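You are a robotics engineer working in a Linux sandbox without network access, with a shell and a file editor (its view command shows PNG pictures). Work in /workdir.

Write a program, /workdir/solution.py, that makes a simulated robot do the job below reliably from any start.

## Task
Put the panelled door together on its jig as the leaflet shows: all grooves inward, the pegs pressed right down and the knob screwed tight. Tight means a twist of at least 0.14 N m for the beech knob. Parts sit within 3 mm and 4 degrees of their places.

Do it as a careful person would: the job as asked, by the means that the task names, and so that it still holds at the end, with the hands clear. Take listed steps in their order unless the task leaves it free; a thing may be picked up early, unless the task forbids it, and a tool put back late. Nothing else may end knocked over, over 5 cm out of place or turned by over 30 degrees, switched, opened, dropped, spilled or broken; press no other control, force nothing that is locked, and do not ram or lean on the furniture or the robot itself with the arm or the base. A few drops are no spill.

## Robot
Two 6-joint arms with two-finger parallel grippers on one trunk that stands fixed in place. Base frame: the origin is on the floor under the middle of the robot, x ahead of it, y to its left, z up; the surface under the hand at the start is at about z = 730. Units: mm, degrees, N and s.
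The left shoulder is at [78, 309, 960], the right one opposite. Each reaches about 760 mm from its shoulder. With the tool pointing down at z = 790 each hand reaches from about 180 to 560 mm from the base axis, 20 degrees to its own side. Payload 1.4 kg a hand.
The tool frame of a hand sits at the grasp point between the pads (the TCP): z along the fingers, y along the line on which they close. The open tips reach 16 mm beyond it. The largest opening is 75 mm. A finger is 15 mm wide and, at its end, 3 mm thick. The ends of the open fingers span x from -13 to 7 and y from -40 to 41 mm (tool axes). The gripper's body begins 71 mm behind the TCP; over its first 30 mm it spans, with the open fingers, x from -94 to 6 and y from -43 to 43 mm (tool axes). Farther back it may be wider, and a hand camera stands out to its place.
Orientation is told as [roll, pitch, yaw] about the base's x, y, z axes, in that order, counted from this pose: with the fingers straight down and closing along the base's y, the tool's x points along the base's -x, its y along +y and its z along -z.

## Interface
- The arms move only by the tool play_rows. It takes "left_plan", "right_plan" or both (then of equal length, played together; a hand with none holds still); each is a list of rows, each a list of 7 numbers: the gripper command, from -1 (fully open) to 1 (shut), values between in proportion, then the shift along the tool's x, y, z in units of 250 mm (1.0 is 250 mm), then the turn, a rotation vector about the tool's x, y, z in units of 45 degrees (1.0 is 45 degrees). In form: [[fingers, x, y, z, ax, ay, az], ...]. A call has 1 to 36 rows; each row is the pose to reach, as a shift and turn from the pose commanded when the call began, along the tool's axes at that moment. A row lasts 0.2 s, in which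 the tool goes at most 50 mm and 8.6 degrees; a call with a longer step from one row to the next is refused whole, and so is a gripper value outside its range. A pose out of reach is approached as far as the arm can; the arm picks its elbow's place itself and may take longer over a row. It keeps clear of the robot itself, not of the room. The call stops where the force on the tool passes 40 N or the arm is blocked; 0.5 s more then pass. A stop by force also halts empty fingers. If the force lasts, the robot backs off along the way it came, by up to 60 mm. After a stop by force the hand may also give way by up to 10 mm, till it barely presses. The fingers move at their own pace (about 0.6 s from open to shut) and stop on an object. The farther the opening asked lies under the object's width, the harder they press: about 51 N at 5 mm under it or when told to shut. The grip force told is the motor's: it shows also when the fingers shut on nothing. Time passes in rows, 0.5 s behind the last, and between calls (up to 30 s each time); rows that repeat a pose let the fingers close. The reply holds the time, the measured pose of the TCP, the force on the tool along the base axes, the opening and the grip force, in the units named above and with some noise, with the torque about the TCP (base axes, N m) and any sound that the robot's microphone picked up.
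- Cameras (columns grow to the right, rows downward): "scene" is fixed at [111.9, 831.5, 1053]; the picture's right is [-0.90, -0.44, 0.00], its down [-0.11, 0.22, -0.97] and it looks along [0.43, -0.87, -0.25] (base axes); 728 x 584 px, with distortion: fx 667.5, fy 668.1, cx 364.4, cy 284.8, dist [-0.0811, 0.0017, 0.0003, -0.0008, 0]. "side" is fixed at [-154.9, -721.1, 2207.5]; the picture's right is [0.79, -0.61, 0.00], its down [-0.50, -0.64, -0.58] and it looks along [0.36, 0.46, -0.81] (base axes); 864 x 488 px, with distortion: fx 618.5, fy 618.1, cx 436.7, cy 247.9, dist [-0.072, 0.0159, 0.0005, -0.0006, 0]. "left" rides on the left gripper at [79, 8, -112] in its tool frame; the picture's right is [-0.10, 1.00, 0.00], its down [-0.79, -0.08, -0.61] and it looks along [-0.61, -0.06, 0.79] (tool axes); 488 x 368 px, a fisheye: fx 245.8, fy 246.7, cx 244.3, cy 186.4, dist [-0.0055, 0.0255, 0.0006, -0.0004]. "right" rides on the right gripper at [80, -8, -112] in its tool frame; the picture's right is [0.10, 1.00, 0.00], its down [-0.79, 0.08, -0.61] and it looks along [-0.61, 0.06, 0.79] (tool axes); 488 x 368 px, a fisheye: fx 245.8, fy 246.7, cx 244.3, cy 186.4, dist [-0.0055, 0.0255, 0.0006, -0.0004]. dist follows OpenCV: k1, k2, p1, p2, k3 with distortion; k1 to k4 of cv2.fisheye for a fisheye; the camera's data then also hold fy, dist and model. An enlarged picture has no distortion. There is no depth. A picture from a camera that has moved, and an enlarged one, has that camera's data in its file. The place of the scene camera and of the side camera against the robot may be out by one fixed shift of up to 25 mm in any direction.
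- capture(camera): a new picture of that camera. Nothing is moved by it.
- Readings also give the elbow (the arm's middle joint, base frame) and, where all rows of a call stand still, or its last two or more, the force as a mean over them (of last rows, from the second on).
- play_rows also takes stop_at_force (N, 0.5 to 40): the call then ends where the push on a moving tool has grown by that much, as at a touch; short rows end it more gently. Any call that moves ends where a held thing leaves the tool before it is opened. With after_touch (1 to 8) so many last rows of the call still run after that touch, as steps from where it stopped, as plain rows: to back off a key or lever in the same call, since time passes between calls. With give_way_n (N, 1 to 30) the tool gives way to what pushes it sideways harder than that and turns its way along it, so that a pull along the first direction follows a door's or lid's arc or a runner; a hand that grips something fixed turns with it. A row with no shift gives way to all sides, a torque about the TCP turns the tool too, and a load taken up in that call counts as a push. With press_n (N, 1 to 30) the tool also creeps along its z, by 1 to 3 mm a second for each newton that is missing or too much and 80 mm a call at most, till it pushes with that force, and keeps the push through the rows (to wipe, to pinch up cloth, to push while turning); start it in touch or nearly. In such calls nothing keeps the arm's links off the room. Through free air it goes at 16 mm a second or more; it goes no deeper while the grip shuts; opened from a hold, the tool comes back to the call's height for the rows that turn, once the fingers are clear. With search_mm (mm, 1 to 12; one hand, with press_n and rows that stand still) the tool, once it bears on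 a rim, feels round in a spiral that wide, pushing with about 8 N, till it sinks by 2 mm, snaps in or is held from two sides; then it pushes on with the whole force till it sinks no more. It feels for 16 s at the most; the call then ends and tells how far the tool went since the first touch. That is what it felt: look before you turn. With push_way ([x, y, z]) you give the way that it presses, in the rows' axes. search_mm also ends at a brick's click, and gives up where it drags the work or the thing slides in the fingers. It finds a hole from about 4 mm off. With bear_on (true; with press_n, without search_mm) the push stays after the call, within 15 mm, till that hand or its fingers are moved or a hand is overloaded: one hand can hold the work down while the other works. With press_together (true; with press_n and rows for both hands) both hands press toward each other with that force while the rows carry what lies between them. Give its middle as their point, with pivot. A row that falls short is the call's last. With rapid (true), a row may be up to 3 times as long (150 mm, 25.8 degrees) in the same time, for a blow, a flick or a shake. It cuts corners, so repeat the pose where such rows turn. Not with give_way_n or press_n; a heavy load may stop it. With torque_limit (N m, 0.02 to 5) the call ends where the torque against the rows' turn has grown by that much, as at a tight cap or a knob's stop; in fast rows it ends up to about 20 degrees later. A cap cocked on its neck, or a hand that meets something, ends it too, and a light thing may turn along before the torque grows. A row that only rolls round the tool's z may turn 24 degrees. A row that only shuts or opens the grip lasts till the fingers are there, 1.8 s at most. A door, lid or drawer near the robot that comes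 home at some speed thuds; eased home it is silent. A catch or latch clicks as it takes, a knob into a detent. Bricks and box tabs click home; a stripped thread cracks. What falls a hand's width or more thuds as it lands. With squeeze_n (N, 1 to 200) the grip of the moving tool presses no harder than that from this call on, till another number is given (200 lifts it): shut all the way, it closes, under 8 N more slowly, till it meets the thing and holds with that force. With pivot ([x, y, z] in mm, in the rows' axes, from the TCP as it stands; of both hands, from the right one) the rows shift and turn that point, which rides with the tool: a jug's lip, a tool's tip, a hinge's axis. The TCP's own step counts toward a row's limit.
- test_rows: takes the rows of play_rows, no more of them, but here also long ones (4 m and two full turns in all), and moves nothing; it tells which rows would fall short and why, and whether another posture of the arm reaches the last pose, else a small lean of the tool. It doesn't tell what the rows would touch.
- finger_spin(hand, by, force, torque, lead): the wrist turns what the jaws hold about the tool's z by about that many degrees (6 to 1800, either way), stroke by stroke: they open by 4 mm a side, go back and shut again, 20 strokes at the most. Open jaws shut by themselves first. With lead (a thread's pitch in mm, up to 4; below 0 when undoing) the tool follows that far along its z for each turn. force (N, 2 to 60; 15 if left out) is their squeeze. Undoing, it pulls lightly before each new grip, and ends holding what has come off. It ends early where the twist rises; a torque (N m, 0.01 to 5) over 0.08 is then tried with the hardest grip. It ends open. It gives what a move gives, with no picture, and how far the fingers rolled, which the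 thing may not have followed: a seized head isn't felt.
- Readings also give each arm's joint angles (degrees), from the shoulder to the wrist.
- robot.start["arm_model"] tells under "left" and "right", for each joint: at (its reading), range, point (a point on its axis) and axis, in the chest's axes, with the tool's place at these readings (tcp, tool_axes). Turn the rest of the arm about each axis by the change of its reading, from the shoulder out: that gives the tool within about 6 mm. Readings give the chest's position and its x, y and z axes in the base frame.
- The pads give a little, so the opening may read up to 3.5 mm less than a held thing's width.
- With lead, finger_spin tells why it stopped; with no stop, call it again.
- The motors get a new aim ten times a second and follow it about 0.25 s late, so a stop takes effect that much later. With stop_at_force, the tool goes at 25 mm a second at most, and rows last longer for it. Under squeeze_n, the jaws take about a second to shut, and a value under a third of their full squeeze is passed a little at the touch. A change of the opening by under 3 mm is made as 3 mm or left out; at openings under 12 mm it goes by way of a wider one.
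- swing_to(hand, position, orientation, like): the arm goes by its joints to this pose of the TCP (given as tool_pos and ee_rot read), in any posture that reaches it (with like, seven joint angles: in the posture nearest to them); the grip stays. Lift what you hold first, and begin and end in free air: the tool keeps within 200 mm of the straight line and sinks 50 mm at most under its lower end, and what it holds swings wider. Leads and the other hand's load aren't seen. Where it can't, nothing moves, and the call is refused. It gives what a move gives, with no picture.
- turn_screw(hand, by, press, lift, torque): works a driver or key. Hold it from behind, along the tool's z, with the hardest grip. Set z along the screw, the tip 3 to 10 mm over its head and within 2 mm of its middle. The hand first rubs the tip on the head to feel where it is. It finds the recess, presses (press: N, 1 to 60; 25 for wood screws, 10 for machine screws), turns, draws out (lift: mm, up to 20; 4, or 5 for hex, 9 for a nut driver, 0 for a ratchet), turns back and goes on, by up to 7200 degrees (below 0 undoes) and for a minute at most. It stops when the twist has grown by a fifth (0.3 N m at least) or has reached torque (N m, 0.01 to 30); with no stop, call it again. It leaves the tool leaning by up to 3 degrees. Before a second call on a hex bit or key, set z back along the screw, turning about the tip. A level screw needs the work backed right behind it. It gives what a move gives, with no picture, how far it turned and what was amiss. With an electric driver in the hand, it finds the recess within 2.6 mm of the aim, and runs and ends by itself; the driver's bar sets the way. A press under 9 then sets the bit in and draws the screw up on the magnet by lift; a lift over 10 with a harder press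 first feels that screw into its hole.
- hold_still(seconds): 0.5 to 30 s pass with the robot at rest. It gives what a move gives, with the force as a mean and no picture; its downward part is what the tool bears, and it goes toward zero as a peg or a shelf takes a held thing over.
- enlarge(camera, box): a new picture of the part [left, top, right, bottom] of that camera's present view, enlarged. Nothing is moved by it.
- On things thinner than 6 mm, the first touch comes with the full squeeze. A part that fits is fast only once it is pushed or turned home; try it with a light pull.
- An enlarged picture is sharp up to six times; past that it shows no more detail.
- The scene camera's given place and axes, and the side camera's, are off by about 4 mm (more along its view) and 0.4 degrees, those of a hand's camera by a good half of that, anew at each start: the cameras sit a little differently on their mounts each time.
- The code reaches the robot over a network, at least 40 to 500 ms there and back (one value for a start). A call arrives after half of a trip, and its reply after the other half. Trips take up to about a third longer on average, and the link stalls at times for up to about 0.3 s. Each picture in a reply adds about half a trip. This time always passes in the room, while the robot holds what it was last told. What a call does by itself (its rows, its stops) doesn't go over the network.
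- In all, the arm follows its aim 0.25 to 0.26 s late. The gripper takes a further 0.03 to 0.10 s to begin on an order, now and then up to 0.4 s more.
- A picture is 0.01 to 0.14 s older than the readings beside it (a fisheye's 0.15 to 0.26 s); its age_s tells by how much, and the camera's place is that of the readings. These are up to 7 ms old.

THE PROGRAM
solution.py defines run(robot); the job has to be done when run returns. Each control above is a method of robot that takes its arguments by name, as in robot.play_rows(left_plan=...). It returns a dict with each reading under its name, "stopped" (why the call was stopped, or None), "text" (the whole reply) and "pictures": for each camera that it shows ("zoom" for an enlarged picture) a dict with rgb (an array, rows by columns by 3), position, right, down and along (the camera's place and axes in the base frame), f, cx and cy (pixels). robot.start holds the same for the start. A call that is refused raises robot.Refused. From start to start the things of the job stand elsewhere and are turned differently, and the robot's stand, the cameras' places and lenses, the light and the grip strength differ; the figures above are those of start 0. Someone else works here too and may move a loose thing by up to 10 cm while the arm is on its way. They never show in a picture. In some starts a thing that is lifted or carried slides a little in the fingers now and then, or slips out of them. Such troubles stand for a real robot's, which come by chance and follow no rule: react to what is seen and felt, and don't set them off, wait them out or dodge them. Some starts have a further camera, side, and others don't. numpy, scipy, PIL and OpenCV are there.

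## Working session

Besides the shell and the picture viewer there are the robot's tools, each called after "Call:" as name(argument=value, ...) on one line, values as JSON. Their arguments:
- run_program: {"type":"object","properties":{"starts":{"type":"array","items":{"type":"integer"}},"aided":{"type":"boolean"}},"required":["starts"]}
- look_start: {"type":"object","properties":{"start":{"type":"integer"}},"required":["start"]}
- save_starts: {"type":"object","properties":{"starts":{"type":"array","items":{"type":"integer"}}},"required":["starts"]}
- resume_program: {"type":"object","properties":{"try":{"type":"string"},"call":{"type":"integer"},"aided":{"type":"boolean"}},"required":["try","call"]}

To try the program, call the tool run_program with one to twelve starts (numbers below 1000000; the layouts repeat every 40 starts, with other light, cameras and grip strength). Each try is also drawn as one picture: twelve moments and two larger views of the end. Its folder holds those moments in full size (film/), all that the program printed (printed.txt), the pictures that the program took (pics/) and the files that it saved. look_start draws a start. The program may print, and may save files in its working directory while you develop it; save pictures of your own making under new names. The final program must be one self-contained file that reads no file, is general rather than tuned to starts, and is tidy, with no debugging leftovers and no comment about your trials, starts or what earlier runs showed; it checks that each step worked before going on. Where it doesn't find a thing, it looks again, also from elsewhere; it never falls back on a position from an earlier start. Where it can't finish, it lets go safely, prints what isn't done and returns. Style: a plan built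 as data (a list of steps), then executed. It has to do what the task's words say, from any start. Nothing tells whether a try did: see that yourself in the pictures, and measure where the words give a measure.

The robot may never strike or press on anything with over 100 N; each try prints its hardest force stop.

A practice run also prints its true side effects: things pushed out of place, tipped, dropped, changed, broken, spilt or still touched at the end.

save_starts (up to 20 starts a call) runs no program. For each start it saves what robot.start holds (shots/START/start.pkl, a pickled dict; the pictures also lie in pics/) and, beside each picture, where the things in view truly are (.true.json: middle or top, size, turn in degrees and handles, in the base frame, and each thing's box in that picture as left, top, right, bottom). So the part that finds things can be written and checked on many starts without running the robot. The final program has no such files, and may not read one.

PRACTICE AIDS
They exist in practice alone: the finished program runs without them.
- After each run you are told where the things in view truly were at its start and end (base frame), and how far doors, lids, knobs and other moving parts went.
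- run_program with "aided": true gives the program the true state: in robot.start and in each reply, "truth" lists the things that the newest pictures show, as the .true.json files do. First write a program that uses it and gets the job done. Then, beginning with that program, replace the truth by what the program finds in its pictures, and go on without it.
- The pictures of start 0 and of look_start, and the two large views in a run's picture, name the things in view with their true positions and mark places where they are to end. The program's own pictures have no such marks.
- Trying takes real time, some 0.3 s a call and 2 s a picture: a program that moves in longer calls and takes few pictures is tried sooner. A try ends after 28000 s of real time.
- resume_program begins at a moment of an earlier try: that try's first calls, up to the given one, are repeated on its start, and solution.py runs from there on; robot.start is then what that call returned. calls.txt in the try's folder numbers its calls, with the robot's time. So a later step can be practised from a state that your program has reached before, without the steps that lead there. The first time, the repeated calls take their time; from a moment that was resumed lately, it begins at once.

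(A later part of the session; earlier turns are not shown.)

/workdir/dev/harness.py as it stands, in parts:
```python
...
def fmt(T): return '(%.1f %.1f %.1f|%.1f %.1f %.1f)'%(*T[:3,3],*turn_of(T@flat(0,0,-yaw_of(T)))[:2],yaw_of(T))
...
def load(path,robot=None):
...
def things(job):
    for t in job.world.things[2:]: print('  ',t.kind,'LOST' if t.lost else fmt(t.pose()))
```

View /tmp/s.png

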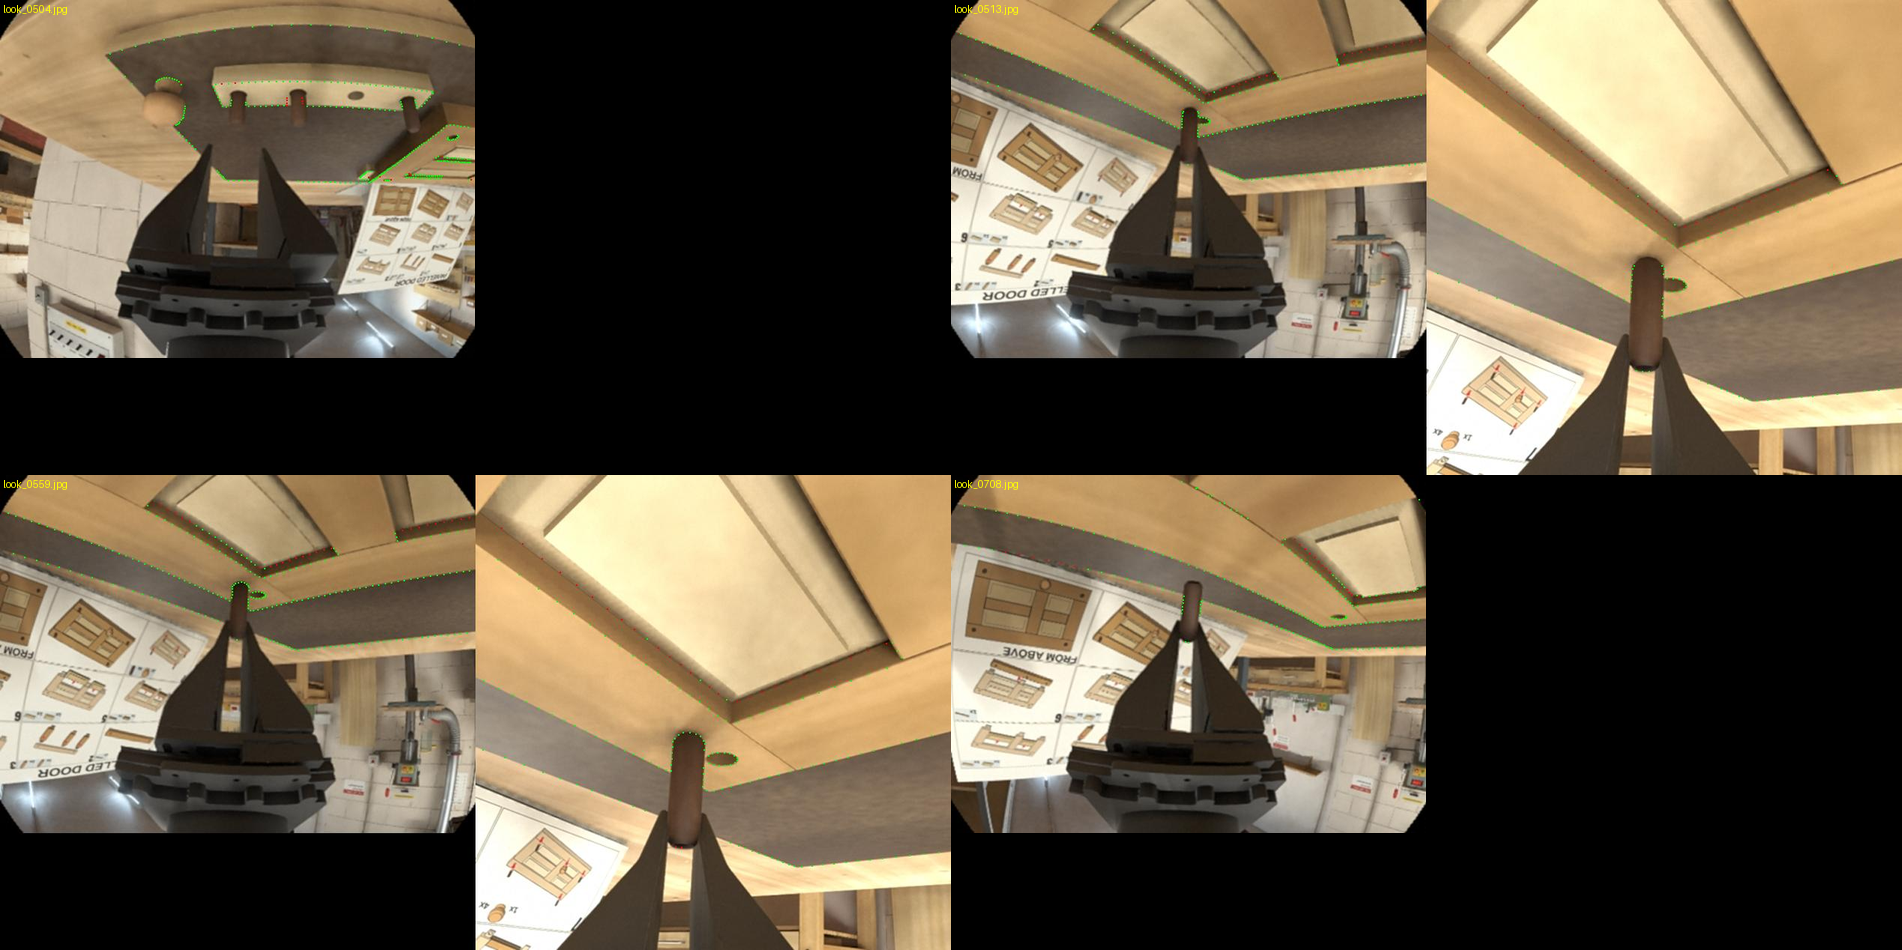

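```bash
cd /workdir; sed -n '/===== 19/,$p' runs/045_start179/trace.txt | cut -c1-200 | head -5; cd dev; python3 - <<'E'
from harness import *
import glob
for n in (435,494,661,844,933):
    j=load(f'/workdir/runs/045_start179/snap_{n}.pkl');print(n,[fmt(t.T) for t in j.world.things if t.kind=='long panel'])
j=load(sorted(glob.glob('/workdir/runs/045_start179/snap_9*.pkl'))[-1]);things(j)
E
cd ..; sed -n '/===== 9/,$p' runs/045_start180/trace.txt | cut -c1-175 | grep -v "^.*look.*corr.*\] *F" | head -40
```

```text
[949 2594s] ===== 19 check of the door
[951 2601s]  look l (-5.1 131.7 126.8|-10.0 0.5 90.2) corr [ 0.2 -0.9 -0.3] ks:41/1.00/1.0 F(-93.3 0.9 0.0|0.0 0.0 90.2) [ 0.1 -1.4  0. ] 0.0
[955 2616s]  look r (-11.7 -84.0 136.8|-0.0 -12.4 -0.4) corr [ 0.3 -0.5 -0.2] ks:48/1.00/1.0 F(-93.4 1.0 0.0|0.0 0.0 90.1) [ 0.5 -0.4  0.7] 50.4
[955 2616s] check of the door: not at their places: long panel. Trying again.
[958 2631s]  look l (-1.6 132.0 131.9|-10.0 -0.4 90.0) corr [0.4 0.5 0.4] ks:41/1.00/1.0 F(-93.4 0.8 0.0|0.0 0.0 90.2) [ 0.6  0.4 -0.7] 0.0
435 ['(26.3 -56.0 0.0|0.0 0.0 90.0)', '(128.1 -285.4 -0.0|0.0 0.0 90.0)']
494 ['(26.3 -55.3 0.0|0.0 0.0 89.9)', '(-50.8 -53.7 0.0|0.0 0.0 89.2)']
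661 ['(26.1 -55.7 -0.0|0.0 0.0 89.4)', '(-52.1 -56.0 0.0|0.0 0.0 89.2)']
844 ['(26.6 -55.5 -0.0|0.0 0.0 89.2)', '(-51.8 -55.8 0.0|0.0 0.0 89.4)']
933 ['(26.6 -55.5 -0.0|0.0 0.0 89.2)', '(-53.2 -55.7 0.0|0.0 0.0 89.8)']
   hinge stile (68.9 -0.3 0.0|0.0 0.0 90.1)
   knob stile (-93.5 0.8 0.0|0.0 0.0 90.1)
   middle rail (-11.9 26.3 0.0|0.0 0.0 -0.2)
   end rail (-11.5 -139.8 0.0|0.0 0.0 -0.5)
   end rail (-12.3 140.5 0.0|0.0 0.0 179.9)
   long muntin (-11.5 -56.0 0.0|0.0 0.0 90.0)
   short muntin (-11.5 82.0 0.0|0.0 0.0 90.0)
   long panel (26.6 -56.0 0.0|0.0 0.0 90.0)
   long panel (-60.4 -56.0 0.0|0.0 0.0 89.7)
   short panel (-49.2 82.0 0.0|0.0 0.0 90.0)
   short panel (27.1 82.0 0.0|0.0 0.0 90.0)
   knob (-93.5 26.6 20.0|0.0 0.0 0.0)
   peg (-90.6 138.7 2.5|0.0 0.0 -1.1)
   peg (65.6 -138.1 3.0|0.0 0.0 -0.9)
   peg (-89.9 -137.1 2.5|0.0 0.0 1.1)
   peg (65.5 137.8 2.3|0.0 0.0 1.6)
[315 874s] ===== 9 second short panel
[315 874s] > pick short panel right off0 tilt-8
[319 892s]  look r (-48.6 -348.3 47.3|8.2 -0.1 89.7) corr [-1.2  0.7 -0. ] ks:17/0.53/0.5 sp:68/0.85/0.2 k:52/0.87/0.5 F(-48.0 -349.1 0.0|0.0 0.0 90.0) [ 0.7  0.  -0.3] 75.0
[323 904s] < pick True
[324 904s]  look r (-49.0 -349.1 45.9|7.9 0.1 90.2) corr [-0.4  0.3 -0.1] sp:45/1.00/1.0 k:52/0.75/0.1 L(-49.1 -350.7 25.6|1.3 0.2 90.0) [ 0.5 -0.2 -1.4] 55.2
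[325 909s]   !! play_rows stopped in row 11 (right hand): the held thing left the tool None
[326 911s] second short panel: the short panel slipped out of the fingers. Trying again.
[331 925s]  look l (5.9 82.3 141.0|-0.1 -0.5 0.0) corr [-0.2  0.4  0.3] sp:0/0.00/0.0 F(-17.9 -293.9 0.0|0.0 0.0 90.1) [-0.2 -1.1 -0.6] 0.0
[334 939s]  look r (16.1 -81.1 134.5|0.4 -0.4 -0.3) corr [ 1.1 -0.1  0.3] lp:90/0.91/0.5 sp:0/0.00/0.0 F(-17.9 -293.9 0.0|0.0 0.0 90.1) [1.  0.6 0. ] 0.0
[336 946s]  look r (-25.9 -271.6 145.1|-0.2 0.3 90.2) corr [ 0.2  0.7 -0.4] sp:0/0.00/0.0 F(-17.9 -293.9 0.0|0.0 0.0 90.1) [-0.4  0.3 -0.2] 0.0
[336 946s] > pick short panel right off0 tilt-8
[339 955s]  look r (-3.1 -284.2 50.8|7.9 0.0 92.4) corr [-0.4  0.4  0.6] sp:68/1.00/1.0 p:17/0.76/1.0 F(-4.0 -285.6 0.0|0.0 0.0 92.0) [0.9 0.  0.1] 75.0
[343 968s] < pick True
[344 968s]  look r (-5.4 -285.3 45.1|8.0 0.6 92.0) corr [-0.1  0.1 -0.2] sp:45/0.98/0.9 p:18/0.67/0.0 p:19/0.68/0.8 p:19/0.74/0.9 L(-5.4 -288.1 24.8|1.0 0.5 91.9) [ 0.   0.3 -
[345 973s]   !! play_rows stopped in row 10 (right hand): the held thing left the tool None
[346 975s] second short panel: the short panel slipped out of the fingers. Trying again.
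[351 989s]  look l (7.1 83.2 138.8|-0.1 -0.3 -0.1) corr [ 0.3  0.6 -0. ] lp:57/0.79/0.6 sp:0/0.00/0.0 F(7.9 -235.7 0.0|0.0 0.0 91.3) [0.  0.2 0.2] 0.0
[354 1003s]  look r (16.4 -82.2 136.2|0.2 -0.3 -0.2) corr [1.3 0.1 0.7] sp:0/0.00/0.0 F(7.9 -235.7 0.0|0.0 0.0 91.3) [-1.4 -1.2 -0.5] 0.0
[356 1010s]  look r (-1.5 -213.5 143.9|-0.2 0.4 90.0) corr [ 0.   0.8 -0.2] sp:0/0.00/0.0 F(7.9 -235.7 0.0|0.0 0.0 91.3) [-0.1  0.4 -0.5] 0.0
[356 1010s] > pick short panel right off0 tilt-8
[359 1020s]  look r (15.2 -227.7 49.2|7.9 0.5 97.7) corr [ 0.1 -0.1  0.7] sp:68/1.00/1.0 p:18/0.44/0.6 p:22/0.64/0.6 p:22/0.55/0.6 p:17/0.65/0.7 F(13.5 -227.7 0.0|0.0 0.0 97.7
[364 1036s] < pick True
[365 1036s]  look r (12.4 -227.9 45.5|7.9 1.3 97.7) corr [-0.1 -0.2 -0.3] sp:32/1.00/1.0 p:18/0.50/0.6 p:22/0.59/0.6 p:22/0.55/0.6 p:18/0.61/0.6 L(12.7 -230.1 26.8|0.8 0.4 97.
[366 1040s]   !! play_rows stopped in row 8 (right hand): the held thing left the tool None
[367 1042s] TROUBLE the short panel slipped out of the fingers
[367 1042s] SNAP 
```

```bash
cd /workdir; wc -l dev/src/*.py; cat dev/src/7_job.py
```

```text
   143 dev/src/1_geometry.py
   124 dev/src/2_shapes.py
   299 dev/src/3_vision.py
   425 dev/src/4_filter.py
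   303 dev/src/5_arm.py
   179 dev/src/6_grasp.py
   599 dev/src/7_job.py
    39 dev/src/8_plan.py
  2111 total

# ------------------------------------------------------------------ the job

KIT = ["knob stile", "middle rail", "end rail", "end rail", "long muntin", "short muntin",
       "long panel", "long panel", "short panel", "short panel", "knob"]
SPIN_GRIP, LIGHT_GRIP = 15, 6
SEATED, TIGHT = 0.08, 0.2    # N m on the knob; tight is the 0.14 that is asked for, and a margin for the reading
# Ever stronger efforts to slide a part that sticks: how far the aim leads it, and by how many mm and degrees it is wagged.
WAGS = [(10, 0, 0), (12, 2, 0.5), (14, 3, 1.5), (16, 4, 2), (18, 5, 3), (22, 6, 3)]
# Where a peg or the knob is tapped down, around the seat as it was seen, till it drops in.
TAPS = 2 * [np.zeros((4, 3)), ring(1.2, 0, 6), ring(2.3, 0, 8)]
# Rounds of looks for lost parts: the spots' x and y, the camera's distance, and the hand's yaws by preference.
SEARCH = [((0,), (305, 100, -100, -305), 325, (90, -90, 0)), ((-100, 100), (330, 110, -110, -330), 290, (0, 45, -45))]
TRIES = 5


def tipped(T, lean, ahead=21.6):
    """A panel's pose T, tipped forward on its leading edge: so the hand that holds it leans away from the robot."""
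    edge = pose((T[0, 3] + ahead, 0, 0))
    return edge @ pose(turn=(0, lean, 0)) @ inv(edge) @ T


def offset(thing, back=0.0):
    """How far a part's middle, or its point so far back toward the robot, is from where it belongs."""
    turn = wrap(yaw_of(thing.T) - yaw_of(thing.goal), 180)
    return thing.T[:2, 3] - thing.goal[:2, 3] - (0, back * math.sin(turn * RAD))


def misplaced(thing):
    return np.linalg.norm(offset(thing)) > 3 or abs(wrap(yaw_of(thing.T) - yaw_of(thing.goal), thing.shape.period)) > 4


class Job:
    def __init__(self, robot):
        self.robot, self.world = robot, World()
        self.arms = [Arm(robot, self.world, name) for name in ("left", "right")]
        self.worker, (self.arms[1].other, self.arms[0].other) = self.arms[0], self.arms
        hinge = self.world.add_thing("hinge stile", flat(69, 0, 90), 1)
        hinge.goal, hinge.fixed = hinge.T, True
        for kind in KIT:
            self.world.add_thing(kind, flat(0, 300), 0).lost = True

    def use(self, arm):
        """Give this arm the board for itself."""
        for other in self.arms:
            other.idle = other is not arm
            if other.idle:
                other.park()
        self.worker = arm
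        return arm

    def inspect(self, point, distance, yaws=(0, 90, -90)):
        """Look at a point with whichever hand sees it best. Tells whether one does."""
        _, T, arm = cheapest([(*arm.viewpoint(np.asarray(point, float), distance, yaws), arm) for arm in self.arms])
        if T is not None:
            self.use(arm).travel(T)
            arm.look()
        return T is not None

    def find_jig(self):
        world = self.world
        views = {name: View(picture) for name, picture in self.robot.start["pictures"].items()}
        for arm in self.arms:
            views[arm.name].hide_gripper(arm.mount.T, arm.gap)
        world.find_board(views.values())
        for arm in self.arms:
            look = [views[arm.name]] if arm.command is None else arm.shoot()
            for y in (100, 0, 200, None):
                if world.first_fit(arm, look):
                    break
                T = None if y is None else arm.viewpoint(np.array([30, y * arm.side, 0]), 370, (0, 45, -45))[1]
                if T is None:
                    raise Trouble("the jig was not found")
                self.use(arm).travel(T)
                look = arm.shoot()
        for x, y in PEG_RACK:
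            world.add_thing("peg", flat(x, y, 0, 2), 0.7)

    def search(self):
        """Look over the board till every part is found, beginning where a lost one was last."""
        lost = [thing for thing in self.world.things if thing.lost]
        last, looks, views = lost[0].T[:2, 3] if lost else (0, 0), [], []
        if lost and lost[0].trail:
            looks = [(last, 260, (90, -90, 0)), (last, 260, (0, 45, -45))]
        for xs, ys, distance, yaws in SEARCH:
            looks += [(spot, distance, yaws) for spot in sorted(itertools.product(xs, ys), key=lambda spot: math.dist(spot, last))]
        for spot, distance, yaws in looks:
            if lost and self.inspect((*spot, 10), distance, yaws):
                views += self.worker.views
                self.world.find_lost(views[-2:], len(views) > (1 if len(lost) < 3 else 4))
                lost = [thing for thing in self.world.things if thing.lost]
        if lost:
            raise Trouble("not found: " + ", ".join(thing.kind for thing in lost))

    # -- taking and laying down

    def pick(self, grasp):
        """Take a thing with this grasp and lift it clear. Tells whether it is in the hand."""
        arm, thing, world = self.use(grasp.arm), grasp.thing, self.world
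        _, planned, gap = grasp.pick_cost(thing.T, arm.obstacles(thing))
        turn, back = inv(thing.T) @ planned, grasp.rise * planned[:3, 2]
        arm.set_gap(gap)
        arm.travel(moved(grasp.tool(planned), *back))
        fit = arm.look()[thing]
        if thing.shape.period == 360 and not thing.lost:
            world.check_ends(thing, arm.views)
        if thing.lost or fit.poor or np.abs(thing.T @ turn - planned)[:2].dot((40, 40, 0, 1)).max() > 8:
            return False
        tool = grasp.tool(thing.T @ turn)
        arm.settle(tool, 1.2, lead=arm.line(arm.pose(), moved(tool, *(0.1 * back)), 6))
        arm.set_gap(0, squeeze_n=grasp.squeeze)
        if not -4.5 < arm.gap - grasp.width < 2:
            arm.set_gap(gap)
            arm.slide(moved(tool, *back))
            world.disturb(thing, 5)
            thing.misses.append((arm, grasp.tilt))
            return False
        world.attach(thing, arm, turn)
        off, across = inv(grasp.hold @ thing.T), grasp.hold[:3, 1]    # the pads centre the thing and square it
        off = pose(off[:3, 3] - across * (off[:3, 3] @ across), across * (turn_of(off) @ across))
        thing.T, arm.load, arm.grasp = inv(off @ grasp.hold), thing, grasp
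        world.blur(thing.index, (0.4, 0.4, 0.3, 0.6, 0.6, 0.5))
        arm.slide(moved(tool, *back))
        return True

    def push(self, thing, point, way):
        """Push a lying thing with shut fingers along the line through point, by way or a little less. Tells whether a hand can."""
        _, arm, touch = plan_push(self.arms, thing, point, way)
        if arm is None:
            return False
        world, was, length, along = self.world, thing.T, np.linalg.norm(way), unit(way)
        aim_is = "home" if along[0] > 0.9 or not thing.fixed else "aside"
        behind, touch = moved(touch, *(-6 * along)), moved(touch, *(arm.lag[aim_is] * along))
        self.use(arm).set_gap(0, squeeze_n=200)
        arm.travel(moved(behind, z=22))
        arm.look()
        if thing.lost or np.linalg.norm(thing.T[:2, 3] - was[:2, 3]) > 3:
            return True
        arm.settle(behind, tries=1, lead=arm.line(arm.pose(), moved(behind, z=3), 6))
        tip, gone, aim = (2.5, 0, 10), 0.0, length - 1.5
        for _ in range(6):
            T = moved(touch, *(aim * along))
            arm.play(arm.trembling(arm.line(arm.pose(), T, 2.5) + [arm.aim(T)] * 3, 1.0))
            gone = max(gone, (apply(arm.pose(), tip) - apply(touch, tip))[:2] @ along)
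            if gone > length - 0.6:
                break
            aim += min(0.8 * (length - gone), 3)
        T, spot = moved(was, *(gone * along)), apply(inv(was), (*point, 0))
        if thing.fixed:
            self.stir(0.3 if aim_is == "home" else 0.4 + length / 6)
            world.found_at(thing, T, 1.5 if aim_is == "home" else 1.5 + length / 4)
        else:
            world.found_at(thing, resting(thing.shape, T, world.solids(thing)), 5)
        back = moved(arm.pose(), *(-6 * along))
        arm.follow(arm.line(arm.pose(), back, 2) + arm.line(back, moved(back, *(-3 * along), 26), 6))
        arm.look()
        if thing.fixed:
            behind = (apply(T, spot) - apply(thing.T, spot))[:2] @ along
            arm.lag[aim_is] = np.clip(arm.lag[aim_is] + 0.7 * behind, 0 if aim_is == "home" else -3, 3)
        return True

    def check_load(self, grasp, *details):
        """Look how the thing sits in the fingers."""
        arm, load, world = grasp.arm, grasp.thing, self.world
        arm.views = arm.shoot(details)
        before = world.save()
        results = [(0, before)]
        for spread in (1, 4, 8):
            world.blur(load.index, grasp.slip * spread)
            fit = world.take_in(arm, arm.views)[load]
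            if fit.share > 0.8 and fit.worst > 0.5 or fit.count < 25 and spread == 1:
                return
            if fit.share > 0.45:
                results.append((spread / 50 - max(fit.share, 0.6), world.save()))
            world.restore(before)
        world.restore(cheapest(results)[1])

    def check_swivel(self, grasp):
        """A peg that doesn't show where it should has swivelled between the pads: try it at all angles."""
        peg, held, trials = grasp.thing, grasp.thing.T, []
        if self.world.agreement(grasp.arm.views, peg).share < 0.6:
            for angle, slid in itertools.product(range(-40, 41, 4), (-2, 0, 2)):
                peg.T = pose(PAD, (0, angle, 0)) @ pose(-PAD) @ moved(held, z=slid)
                trials.append((abs(angle) / 10 - self.world.agreement(grasp.arm.views, peg).score, peg.T))
            peg.T = cheapest(trials + [(-10, held)])[1]
            grasp.hold = inv(peg.T)

    def bring(self, grasp, T, height=2.0):
        """Carry the load to rest this high over T. Tells whether it got there."""
        arm = grasp.arm
        arm.travel(arm.holding(moved(T, z=height + 8)))
        self.check_load(grasp)
        for _ in range(3):
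            arm.settle(arm.holding(moved(T, z=height)), tries=1)
            self.check_load(grasp)
            if np.linalg.norm(grasp.thing.pose()[:3, 3] - moved(T, z=height)[:3, 3]) < 4.5:
                return True
            arm.slide(arm.holding(moved(T, z=height + 8)))
        return False

    def release(self, grasp, room=20.0):
        """Let go of the load, which lies on something, draw the hand up and look at it."""
        arm, thing = grasp.arm, grasp.thing
        arm.play([arm.q - SETTLING_BIAS] * 2)
        T = thing.pose()
        arm.set_gap(min(75, grasp.width + room), squeeze_n=200)
        arm.load = None
        self.world.put(thing, flat(T[0, 3], T[1, 3], yaw_of(T)), np.multiply(1.5, LYING))
        arm.slide(moved(arm.pose(), z=grasp.rise), 4)
        return arm.look()[thing]

    def put_down(self, grasp, T):
        arm = grasp.arm
        T = (grasp.strain([T], arm.obstacles(), grasp.gap)[1] or [T])[0]
        self.bring(grasp, T)
        arm.play(arm.shaken(arm.aim(arm.holding(T), (0, 0, -2))))
        self.release(grasp)

    def take(self, thing, stations):
        """Get the thing into a hand that can bring it through the stations. Gives the grasp, and the stations turned to suit."""
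        for _ in range(8):
            if thing.hand is not None:
                grasp = thing.hand.grasp
                cost, turned = grasp.work_cost(stations, grasp.arm.obstacles())
                if cost < math.inf:
                    return grasp, turned
                self.lay_aside(grasp)
            if thing.lost:
                self.search()
            cost, grasp, via = plan_grasp(self.arms, thing, stations)
            if cost == math.inf:
                way = plan_shove(self.arms, thing) if ease_of_taking(self.arms, thing, thing.T) > 15 else None
                if way is None or not self.push(thing, thing.T[:2, 3], way):
                    raise Trouble(f"no hand can take the {thing.kind} to its place")
            elif self.pick(grasp):
                self.check_load(grasp)
                if via is not None:
                    self.put_down(grasp, via)
        raise Trouble(f"the {thing.kind} could not be taken")

    def spare_places(self, thing):
        """Free places outside the work area, the nearest first."""
        here = thing.pose()
        places = [T for T in free_places(self.arms[0], thing, self.arms[0].obstacles(thing)) if not in_the_way(thing, T)]
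        return sorted(places, key=lambda T: np.linalg.norm(T[:2, 3] - here[:2, 3]) + abs(wrap(yaw_of(T) - yaw_of(here), 180)))

    def lay_aside(self, grasp):
        """Lay the load down at a free place, or else on what is under it."""
        thing, things = grasp.thing, grasp.arm.obstacles()
        places = (T for limit in (6, 20) for T in self.spare_places(thing) if grasp.strain([T], things, grasp.gap)[0] < limit)
        self.put_down(grasp, next(places, resting(thing.shape, thing.pose(), self.world.solids())))

    def clear_way(self):
        """Find what is lost, and take loose parts out of the work area."""
        self.search()
        for thing in self.world.things:
            if thing.kind in KIT and thing.goal is None and in_the_way(thing, thing.pose()):
                self.lay_aside(self.take(thing, self.spare_places(thing)[:1])[0])

    # -- sliding parts together

    def stir(self, mm):
        """The parts of the door may have shifted."""
        for thing in self.world.things:
            if thing.goal is not None and thing.hand is None:
                self.world.disturb(thing, mm)

    def feed(self, grasp, start, end, beyond):
        """Slide the load along the board from start to end, wagging it where it sticks. Tells whether it got there.

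        The grip is light, so the load stays flat however the soft wrist gives. The aim may lie so far beyond the end.
        """
        arm, load, hold = grasp.arm, grasp.thing, inv(grasp.thing.T)
        arm.play(arm.shaken(arm.aim(start @ hold, (0, 0, -2.5))))
        if not grasp.round:
            arm.set_gap(0, squeeze_n=LIGHT_GRIP)
        level = moved(end, start[0, 3] - end[0, 3])
        stalls, trim, origin = 0, 0.0, (level @ hold)[0, 3]

        def aim(x, lead, y=0.0, yaw=0.0):
            T = moved(level, x + 0.5 * lead, y + trim) @ flat(0, 0, yaw)
            return arm.aim(tipped(T, np.clip(tilt_of(start) - x - lead, 0, tilt_of(start))) @ hold, (0.1 * lead, 0, -2))

        while stalls < len(WAGS):
            (lead, sway, turn), was, x = WAGS[stalls], load.pose()[0, 3], arm.pose()[0, 3] - origin
            lead = min(lead + 12 * (x > 15 and not stalls), end[0, 3] + beyond + 2 * stalls - was)
            phases = np.arange(16 if stalls else 6 + lead // 3) * math.pi / 4
            rows = [aim(x, lead * min(1, (k + 1) / (3 + lead / 4)), sway * math.sin(a), -turn * math.cos(a)) for k, a in enumerate(phases)]
            arm.play(arm.trembling(rows + [aim(x, lead)]))
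            self.stir(0.4)
            self.check_load(grasp)
< truncated lines 302-313 >
...l in (0.5, 1.5, 3):
            T = arm.holding(moved(start, -3))
            arm.play(arm.trembling([arm.aim(U, (-pull, 0, -1.5)) for U in blend(arm.pose(), T, 4 + rows_between(arm.pose(), T, 3, 2))]))
            self.stir(1.5)
            self.check_load(grasp)
            if grasp.thing.pose()[0, 3] < start[0, 3] + 1:
                break
        self.release(grasp, 12)

    def nudge(self, thing, short, aside, back=0.0):
        """Push a part of the door if it is so far short of home, or its point so far back is so far aside. Tells whether it did."""
        x, y = offset(thing, back)
        point = thing.goal[:2, 3] + (x - back, y)
        return (x < -short and self.push(thing, point, np.array([-x, 0.0]))
                or abs(y) > aside and self.push(thing, point, np.array([0.0, -y])))

    def line_up_rails(self, tolerance):
        """Push the rails home and their free tenons into line, where other parts have moved them."""
        rails = [thing for thing in self.world.things if "rail" in thing.kind and thing.fixed]
        for _ in range(7):
            rails.sort(key=lambda rail: -abs(offset(rail, TENON_SPOT)[1]))
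            if not any(self.nudge(rail, 3, tolerance, TENON_SPOT) for rail in rails):
                break
        return rails

    def choose(self, kind, goal, stations):
        """The part that is meant for this goal: of those not yet used, the easiest to bring there."""
        alike = [t for t in self.world.things if t.kind == kind]
        free = [t for t in alike if t.goal is not None and np.abs(t.goal - goal)[:2, 3].max() < 20] or [t for t in alike if t.goal is None]
        thing = min(free, key=lambda t: plan_grasp(self.arms, t, stations)[0]) if len(free) > 1 else free[0]
        thing.goal = goal
        return thing

    def way_in(self, thing, entry, let_go, rails):
        """Where a part is set down and where it is let go: in line with the rails that it meets, and clear of their ends."""
        x, y = thing.goal[:2, 3]
        met = np.array([offset(rail, TENON_SPOT) for rail in rails if abs(rail.goal[1, 3] - y) < thing.shape.length / 2 + 25] or [(0, 0)])
        aside = np.clip((met[:, 1].min() + met[:, 1].max()) / 2, -3, 3)
        start, end = moved(thing.goal, entry - x + min(0, met[:, 0].min() + 1), aside), moved(thing.goal, let_go - x, aside)
        if "panel" in thing.kind:
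            grasps, things = Grasp.options(self.arms, thing), self.arms[0].obstacles(thing)
            picks = [min(grasp.pick_cost(thing.T, things)[0], 12) for grasp in grasps]
            start = cheapest([(lean / 2 + min(pick + g.work_cost([T, end], things)[0] for pick, g in zip(picks, grasps)), T)
                              for lean in (0, 4, 8, 12) for T in [tipped(start, lean)]])[1]
        return [start, end]

    def slide_in(self, kind, goal, entry, let_go, tolerance=2.5):
        """Slide a part in along x from entry, once the rails are in line within the tolerance.

        It is let go at let_go, and pushed on with the fingertips if that is short of the goal.
        """
        goal = flat(*goal)
        thing = self.choose(kind, goal, [moved(goal, x - goal[0, 3]) for x in (entry, let_go)])
        if not thing.fixed:
            if thing.hand is not None:
                self.lay_aside(thing.hand.grasp)
            self.clear_way()
            rails = [] if "rail" in kind else self.line_up_rails(tolerance)
            grasp, (start, end) = self.take(thing, self.way_in(thing, entry, let_go, rails))
            if not self.bring(grasp, start):
                raise Trouble(f"the {kind} does not come down at its place")
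            held_home = let_go == goal[0, 3]
            try:
                if not self.feed(grasp, start, end, 8 if held_home else 1):
                    raise Trouble(f"the {kind} sticks")
            except Trouble:
                if thing.hand is None:
                    thing.fixed = not thing.lost and thing.T[0, 3] > entry + 12
                else:
                    self.withdraw(grasp, start)
                raise
            self.release(grasp, 20 if held_home else 9)
            thing.fixed = True
        for _ in range(4):
            self.nudge(thing, 1.3, math.inf)
        if offset(thing)[0] < -3:
            raise Trouble(f"the {kind} does not go home")

    # -- pegs and knob

    def part(self, kind):
        return next(thing for thing in self.world.things if thing.kind == kind)

    def set_in(self, thing, stile, spot, mouth, depth):
        """Take a peg or the knob and tap it down on its seat, a spot on a stile, till it drops in by about that depth.

        A touch beside the seat tells its height in the fingers, and each landing corrects the next aim.
        Gives the grasp, and the tool's pose as a function of the load's height.
        """
        def seat(z, yaw=0.0):
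            return flat(*apply(stile.T, (*spot, 0))[:2], yaw, z)

        trim, top = np.zeros(3), stile.shape.holes[0][2]

        def tool(z):
            return arm.holding(seat(z, yaw_of(over)))

        def tap(aside, high, low):
            arm.tap(*(moved(tool(z), *(aside + trim)) for z in (high, low)))
            miss = seat(0)[:2, 3] + aside[:2] - thing.pose()[:2, 3]
            trim[:2] = (trim[:2] + 0.6 * miss).clip(-4, 4)
            return thing.pose()[2, 3]

        for k, pattern in enumerate(TAPS):
            grasp, (over, _) = self.take(thing, [seat(mouth + 14), seat(mouth - depth)])
            arm, level = grasp.arm, mouth
            beside = np.array([0, -np.sign(spot[0]) * (12 + 0.6 * grasp.width), 0])
            arm.travel(moved(tool(mouth + 14), *beside))
            self.stir(0.5)
            self.check_load(grasp)
            tap(beside, top + 12, top - 8)
            self.world.blur(thing.index, (0.3, 0, 1.5, 0, 0, 0))
            self.world.rests_at(thing, top - 0.5)
            self.check_load(grasp, seat(top)[:3, 3] + beside / 2)
            if k and thing.kind == "peg":
                self.check_swivel(grasp)
            arm.slide(moved(arm.pose(), z=mouth + 10 - top))
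            for aside in pattern if arm.clearance(tool(mouth - depth), grasp.width, arm.obstacles()) > 0 else ():
                height = tap(aside, mouth + 12, mouth - depth)
                if height < min(level - 1.8, mouth - 2.8):
                    return grasp, tool
                level = height
        raise Trouble(f"the {thing.kind} does not find its seat")

    def press_peg(self, stile, hole):
        stile = self.part(stile)
        spot = stile.shape.holes[hole][:2]
        seat = flat(*apply(stile.T, (*spot, 0))[:2])
        peg = self.choose("peg", seat, [moved(seat, z=z) for z in (34, 14)])
        if not peg.fixed:
            self.sink_peg(peg, stile, spot)
        arm, tool = peg.set_by
        for _ in range(3):
            if "snap" not in arm.heard:
                self.press_top(self.use(arm), tool, peg)
        if "snap" not in arm.heard or peg.T[2, 3] > PEG_HOME + 6:
            raise Trouble("the peg is not right down")

    def sink_peg(self, peg, stile, spot):
        """Work a peg down through the stile and the tenon, and press it as hard as the grip holds."""
        grasp, tool = self.set_in(peg, stile, spot, 20, 7)
        arm = grasp.arm
        closing = stile.kind == "knob stile"    # a push toward the fence keeps that stile's joints closed
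        arm.heard = ""
        for push, radius in ((4, 0), (10, 3), (16, 6), (24, 6)):
            heights = np.linspace(peg.pose()[2, 3] - 2, PEG_HOME - 1 - push / 4, 12)
            path = ring(radius, 0, 12, closing * push) * np.minimum(np.arange(1, 13) / 3, 1)[:, None]
            arm.follow([arm.aim(moved(tool(z), *p)) for z, p in zip(heights, path)])
            if not PEG_HOME + 6 < peg.pose()[2, 3] < 16:
                break
        if peg.pose()[2, 3] > PEG_HOME + 6:
            raise Trouble("the peg does not go down")
        arm.press(tool(peg.pose()[2, 3]), (5, 9, 13), closing)
        arm.set_gap(grasp.gap, squeeze_n=200)
        arm.load = None
        self.world.put(peg, flat(*apply(stile.T, (*spot, 0))[:2], 0, PEG_HOME), (0.2, 0.2, 3, 0, 0, 0))
        peg.fixed, peg.set_by = True, (arm, arm.pose())
        arm.slide(moved(arm.pose(), z=grasp.rise + 3), 4)
        self.stir(0.7)
        fit = arm.look(apply(peg.T, (0, 0, 30)))[peg]
        if fit.count > 10 and fit.share < 0.15 and "snap" not in arm.heard:
            peg.fixed, peg.lost = False, True
            raise Trouble("the peg is not in its hole")

    def press_top(self, arm, tool, peg):
        """Press on the top of a peg with shut fingertips, the hand turned like this tool pose."""
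        arm.set_gap(0)
        tips = apply(tool, [(x, 0, TIP) for x in (0, 2.5, 5)])
        T, trim = moved(tool, *(apply(peg.T, (0, 0, 34)) - tips[np.argmin(tips[:, 2] - (0, 0.2, 0))])), np.zeros(3)
        if np.linalg.norm(arm.pose()[:3, 3] - T[:3, 3]) > 35:
            arm.travel(moved(T, z=12))
        for _ in range(5):
            arm.tap(moved(T, *trim[:2], 10), moved(T, *trim[:2], -6))
            miss = T[:3, 3] - arm.pose()[:3, 3]
            if np.linalg.norm(miss[:2]) < 1.5 and miss[2] < 4:
                break
            trim += 0.6 * miss
        arm.press(arm.pose(), (8, 14, 20, 25, 30, 35))
        arm.slide(moved(T, z=14), 4)
        arm.look(apply(peg.T, (0, 0, 30)))

    def set_knob(self):
        stile, knob = self.part("knob stile"), self.part("knob")
        grasp, tool = self.set_in(knob, stile, (STUD, 0), 32, 9)
        arm = grasp.arm
        arm.play(arm.shaken(arm.aim(tool(25), (0, 0, -3))))
        if knob.pose()[2, 3] > 28:
            raise Trouble("the knob does not go on its stud")
        arm.play(arm.shaken(arm.aim(tool(26)), 4, 1.2))
        arm.set_gap(grasp.gap)
        arm.load, knob.fixed = None, True
        self.world.put(knob, flat(*apply(stile.T, (STUD, 0, 0))[:2], 0, 24), (0.2, 0.2, 0, 0, 0, 0))
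        arm.slide(moved(arm.pose(), z=grasp.rise), 4)

    def on_knob(self, grasp, yaw):
        """The tool's pose around the knob on its stud."""
        return grasp.tool(flat(*apply(self.part("knob stile").T, (STUD, 0, 0))[:2], yaw, grasp.thing.T[2, 3]))

    def grip_knob(self, grasp, yaw, force, tolerance):
        """Look, come round the knob with open fingers, and shut them."""
        arm = grasp.arm
        self.stir(0.7)
        arm.look()
        T = self.on_knob(grasp, yaw)
        if np.abs(arm.pose() - T)[:3, 3].max() > tolerance:
            arm.settle(T, tolerance, lead=arm.line(arm.pose(), moved(T, z=1), 6))
        arm.set_gap(0, squeeze_n=force)
        if abs(arm.gap - grasp.width + 1) > 3:
            raise Trouble("the knob is not on its stud")

    def screw_knob(self):
        """Spin the knob down in strokes with a light grip till it seats; then tighten it slowly with a firmer one."""
        stile, knob = self.part("knob stile"), self.part("knob")
        _, grasp, first, sweep, firm_from = plan_spin(self.arms, knob)
        arm, squeeze, yaw = self.use(grasp.arm), SPIN_GRIP, first
        arm.set_gap(grasp.gap)
        arm.travel(moved(self.on_knob(grasp, first), z=grasp.rise))
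        for _ in range(4500 // sweep):
            firm = squeeze > SPIN_GRIP
            yaws = np.linspace(firm_from, firm_from - FIRM_STROKE, 16) if firm else np.linspace(first, first - sweep, 2 + sweep // 8)
            if yaw != yaws[0]:
                arm.follow([arm.aim(self.on_knob(grasp, y)) for y in np.linspace(yaw, yaws[0], 2 + int(abs(yaw - yaws[0])) // 8)[1:]])
            self.grip_knob(grasp, yaws[0], squeeze, 2 if firm else 3.5)
            square = np.clip(-0.6 * offset(stile), -1.5, 1.5)
            rows = [arm.aim(self.on_knob(grasp, y), (square[0] + firm * min(k + 1, 2), square[1], -1.5)) for k, y in enumerate(yaws[1:])]
            with contextlib.suppress(Stopped):
                arm.follow(rows, torque_limit=TIGHT if firm else SEATED)
            stopped, twist = arm.reply["stopped"], arm.reply[arm.name + "_moment"][2]
            yaw = yaws[-1] + wrap(yaw_of(arm.pose() @ inv(grasp.hold)) - yaws[-1])
            arm.set_gap(grasp.gap)
            if firm and (twist > TIGHT or "torque" in str(stopped)):
                arm.slide(moved(arm.pose(), z=grasp.rise), 4)
                return
            knob.T = moved(knob.T, z=-min((yaws[0] - yaw) / 360, knob.T[2, 3] - 20))
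            squeeze = min(max(squeeze + 8, 28), 46) if stopped or twist > SEATED else SPIN_GRIP
        raise Trouble("the knob does not get tight")

    def square_door(self):
        """The twist may have racked the frame within the play of its pegs: push it shut and square."""
        stile = self.part("knob stile")
        for _ in range(6):
            self.stir(1.5)
            self.inspect(apply(stile.goal, (100, 0, 15)), 220)
            if not self.nudge(stile, 1.4, 1.2):
                break
        if misplaced(stile):
            raise Trouble("the door is not square")

    # -- beginning, mishaps and end

    def survey(self):
        """Look afresh at both ends of the door. Gives its parts."""
        parts = [thing for thing in self.world.things if thing.fixed and thing.goal is not None and not thing.shape.round]
        for thing in parts:
            self.world.found_at(thing, moved(thing.goal, offset(thing)[0]))
        for y in (90, -90):
            self.inspect((-12, y, 15), 240)
        return parts

    def check_door(self):
        astray = [thing.kind for thing in self.survey() if misplaced(thing)]
        if astray:
            raise Trouble("not at their places: " + ", ".join(astray))

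    def attempt(self, name, step, arguments):
        """Do a step, beginning it again where it goes wrong."""
        for tried in range(TRIES):
            try:
                if tried:
                    self.free_hands()
                if tried and not any(arm.load for arm in self.arms) and self.part("middle rail").fixed:
                    self.survey()
                return step(self, **arguments)
            except (Trouble, self.robot.Refused) as trouble:
                if tried == TRIES - 1:
                    raise
                print(f"{name}: {trouble}. Trying again.")

    def free_hands(self):
        """Open and raise each hand that is down among the parts without a load."""
        for arm in self.arms:
            if arm.load is None and arm.pose()[2, 3] < 60:
                arm.resume()
                if arm.gap > 3:
                    arm.set_gap(arm.gap + 10)
                arm.slide(moved(arm.pose(), z=70 - arm.pose()[2, 3]), 4)

    def finish(self):
        """Lay down what is still held, and take the hands away."""
        for arm in self.arms:
            try:
                if arm.load is not None:
                    self.lay_aside(arm.grasp)
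                self.free_hands()
                arm.park()
            except (Trouble, self.robot.Refused) as trouble:
                print(f"The {arm.name} hand is not clear: {trouble}.")
```

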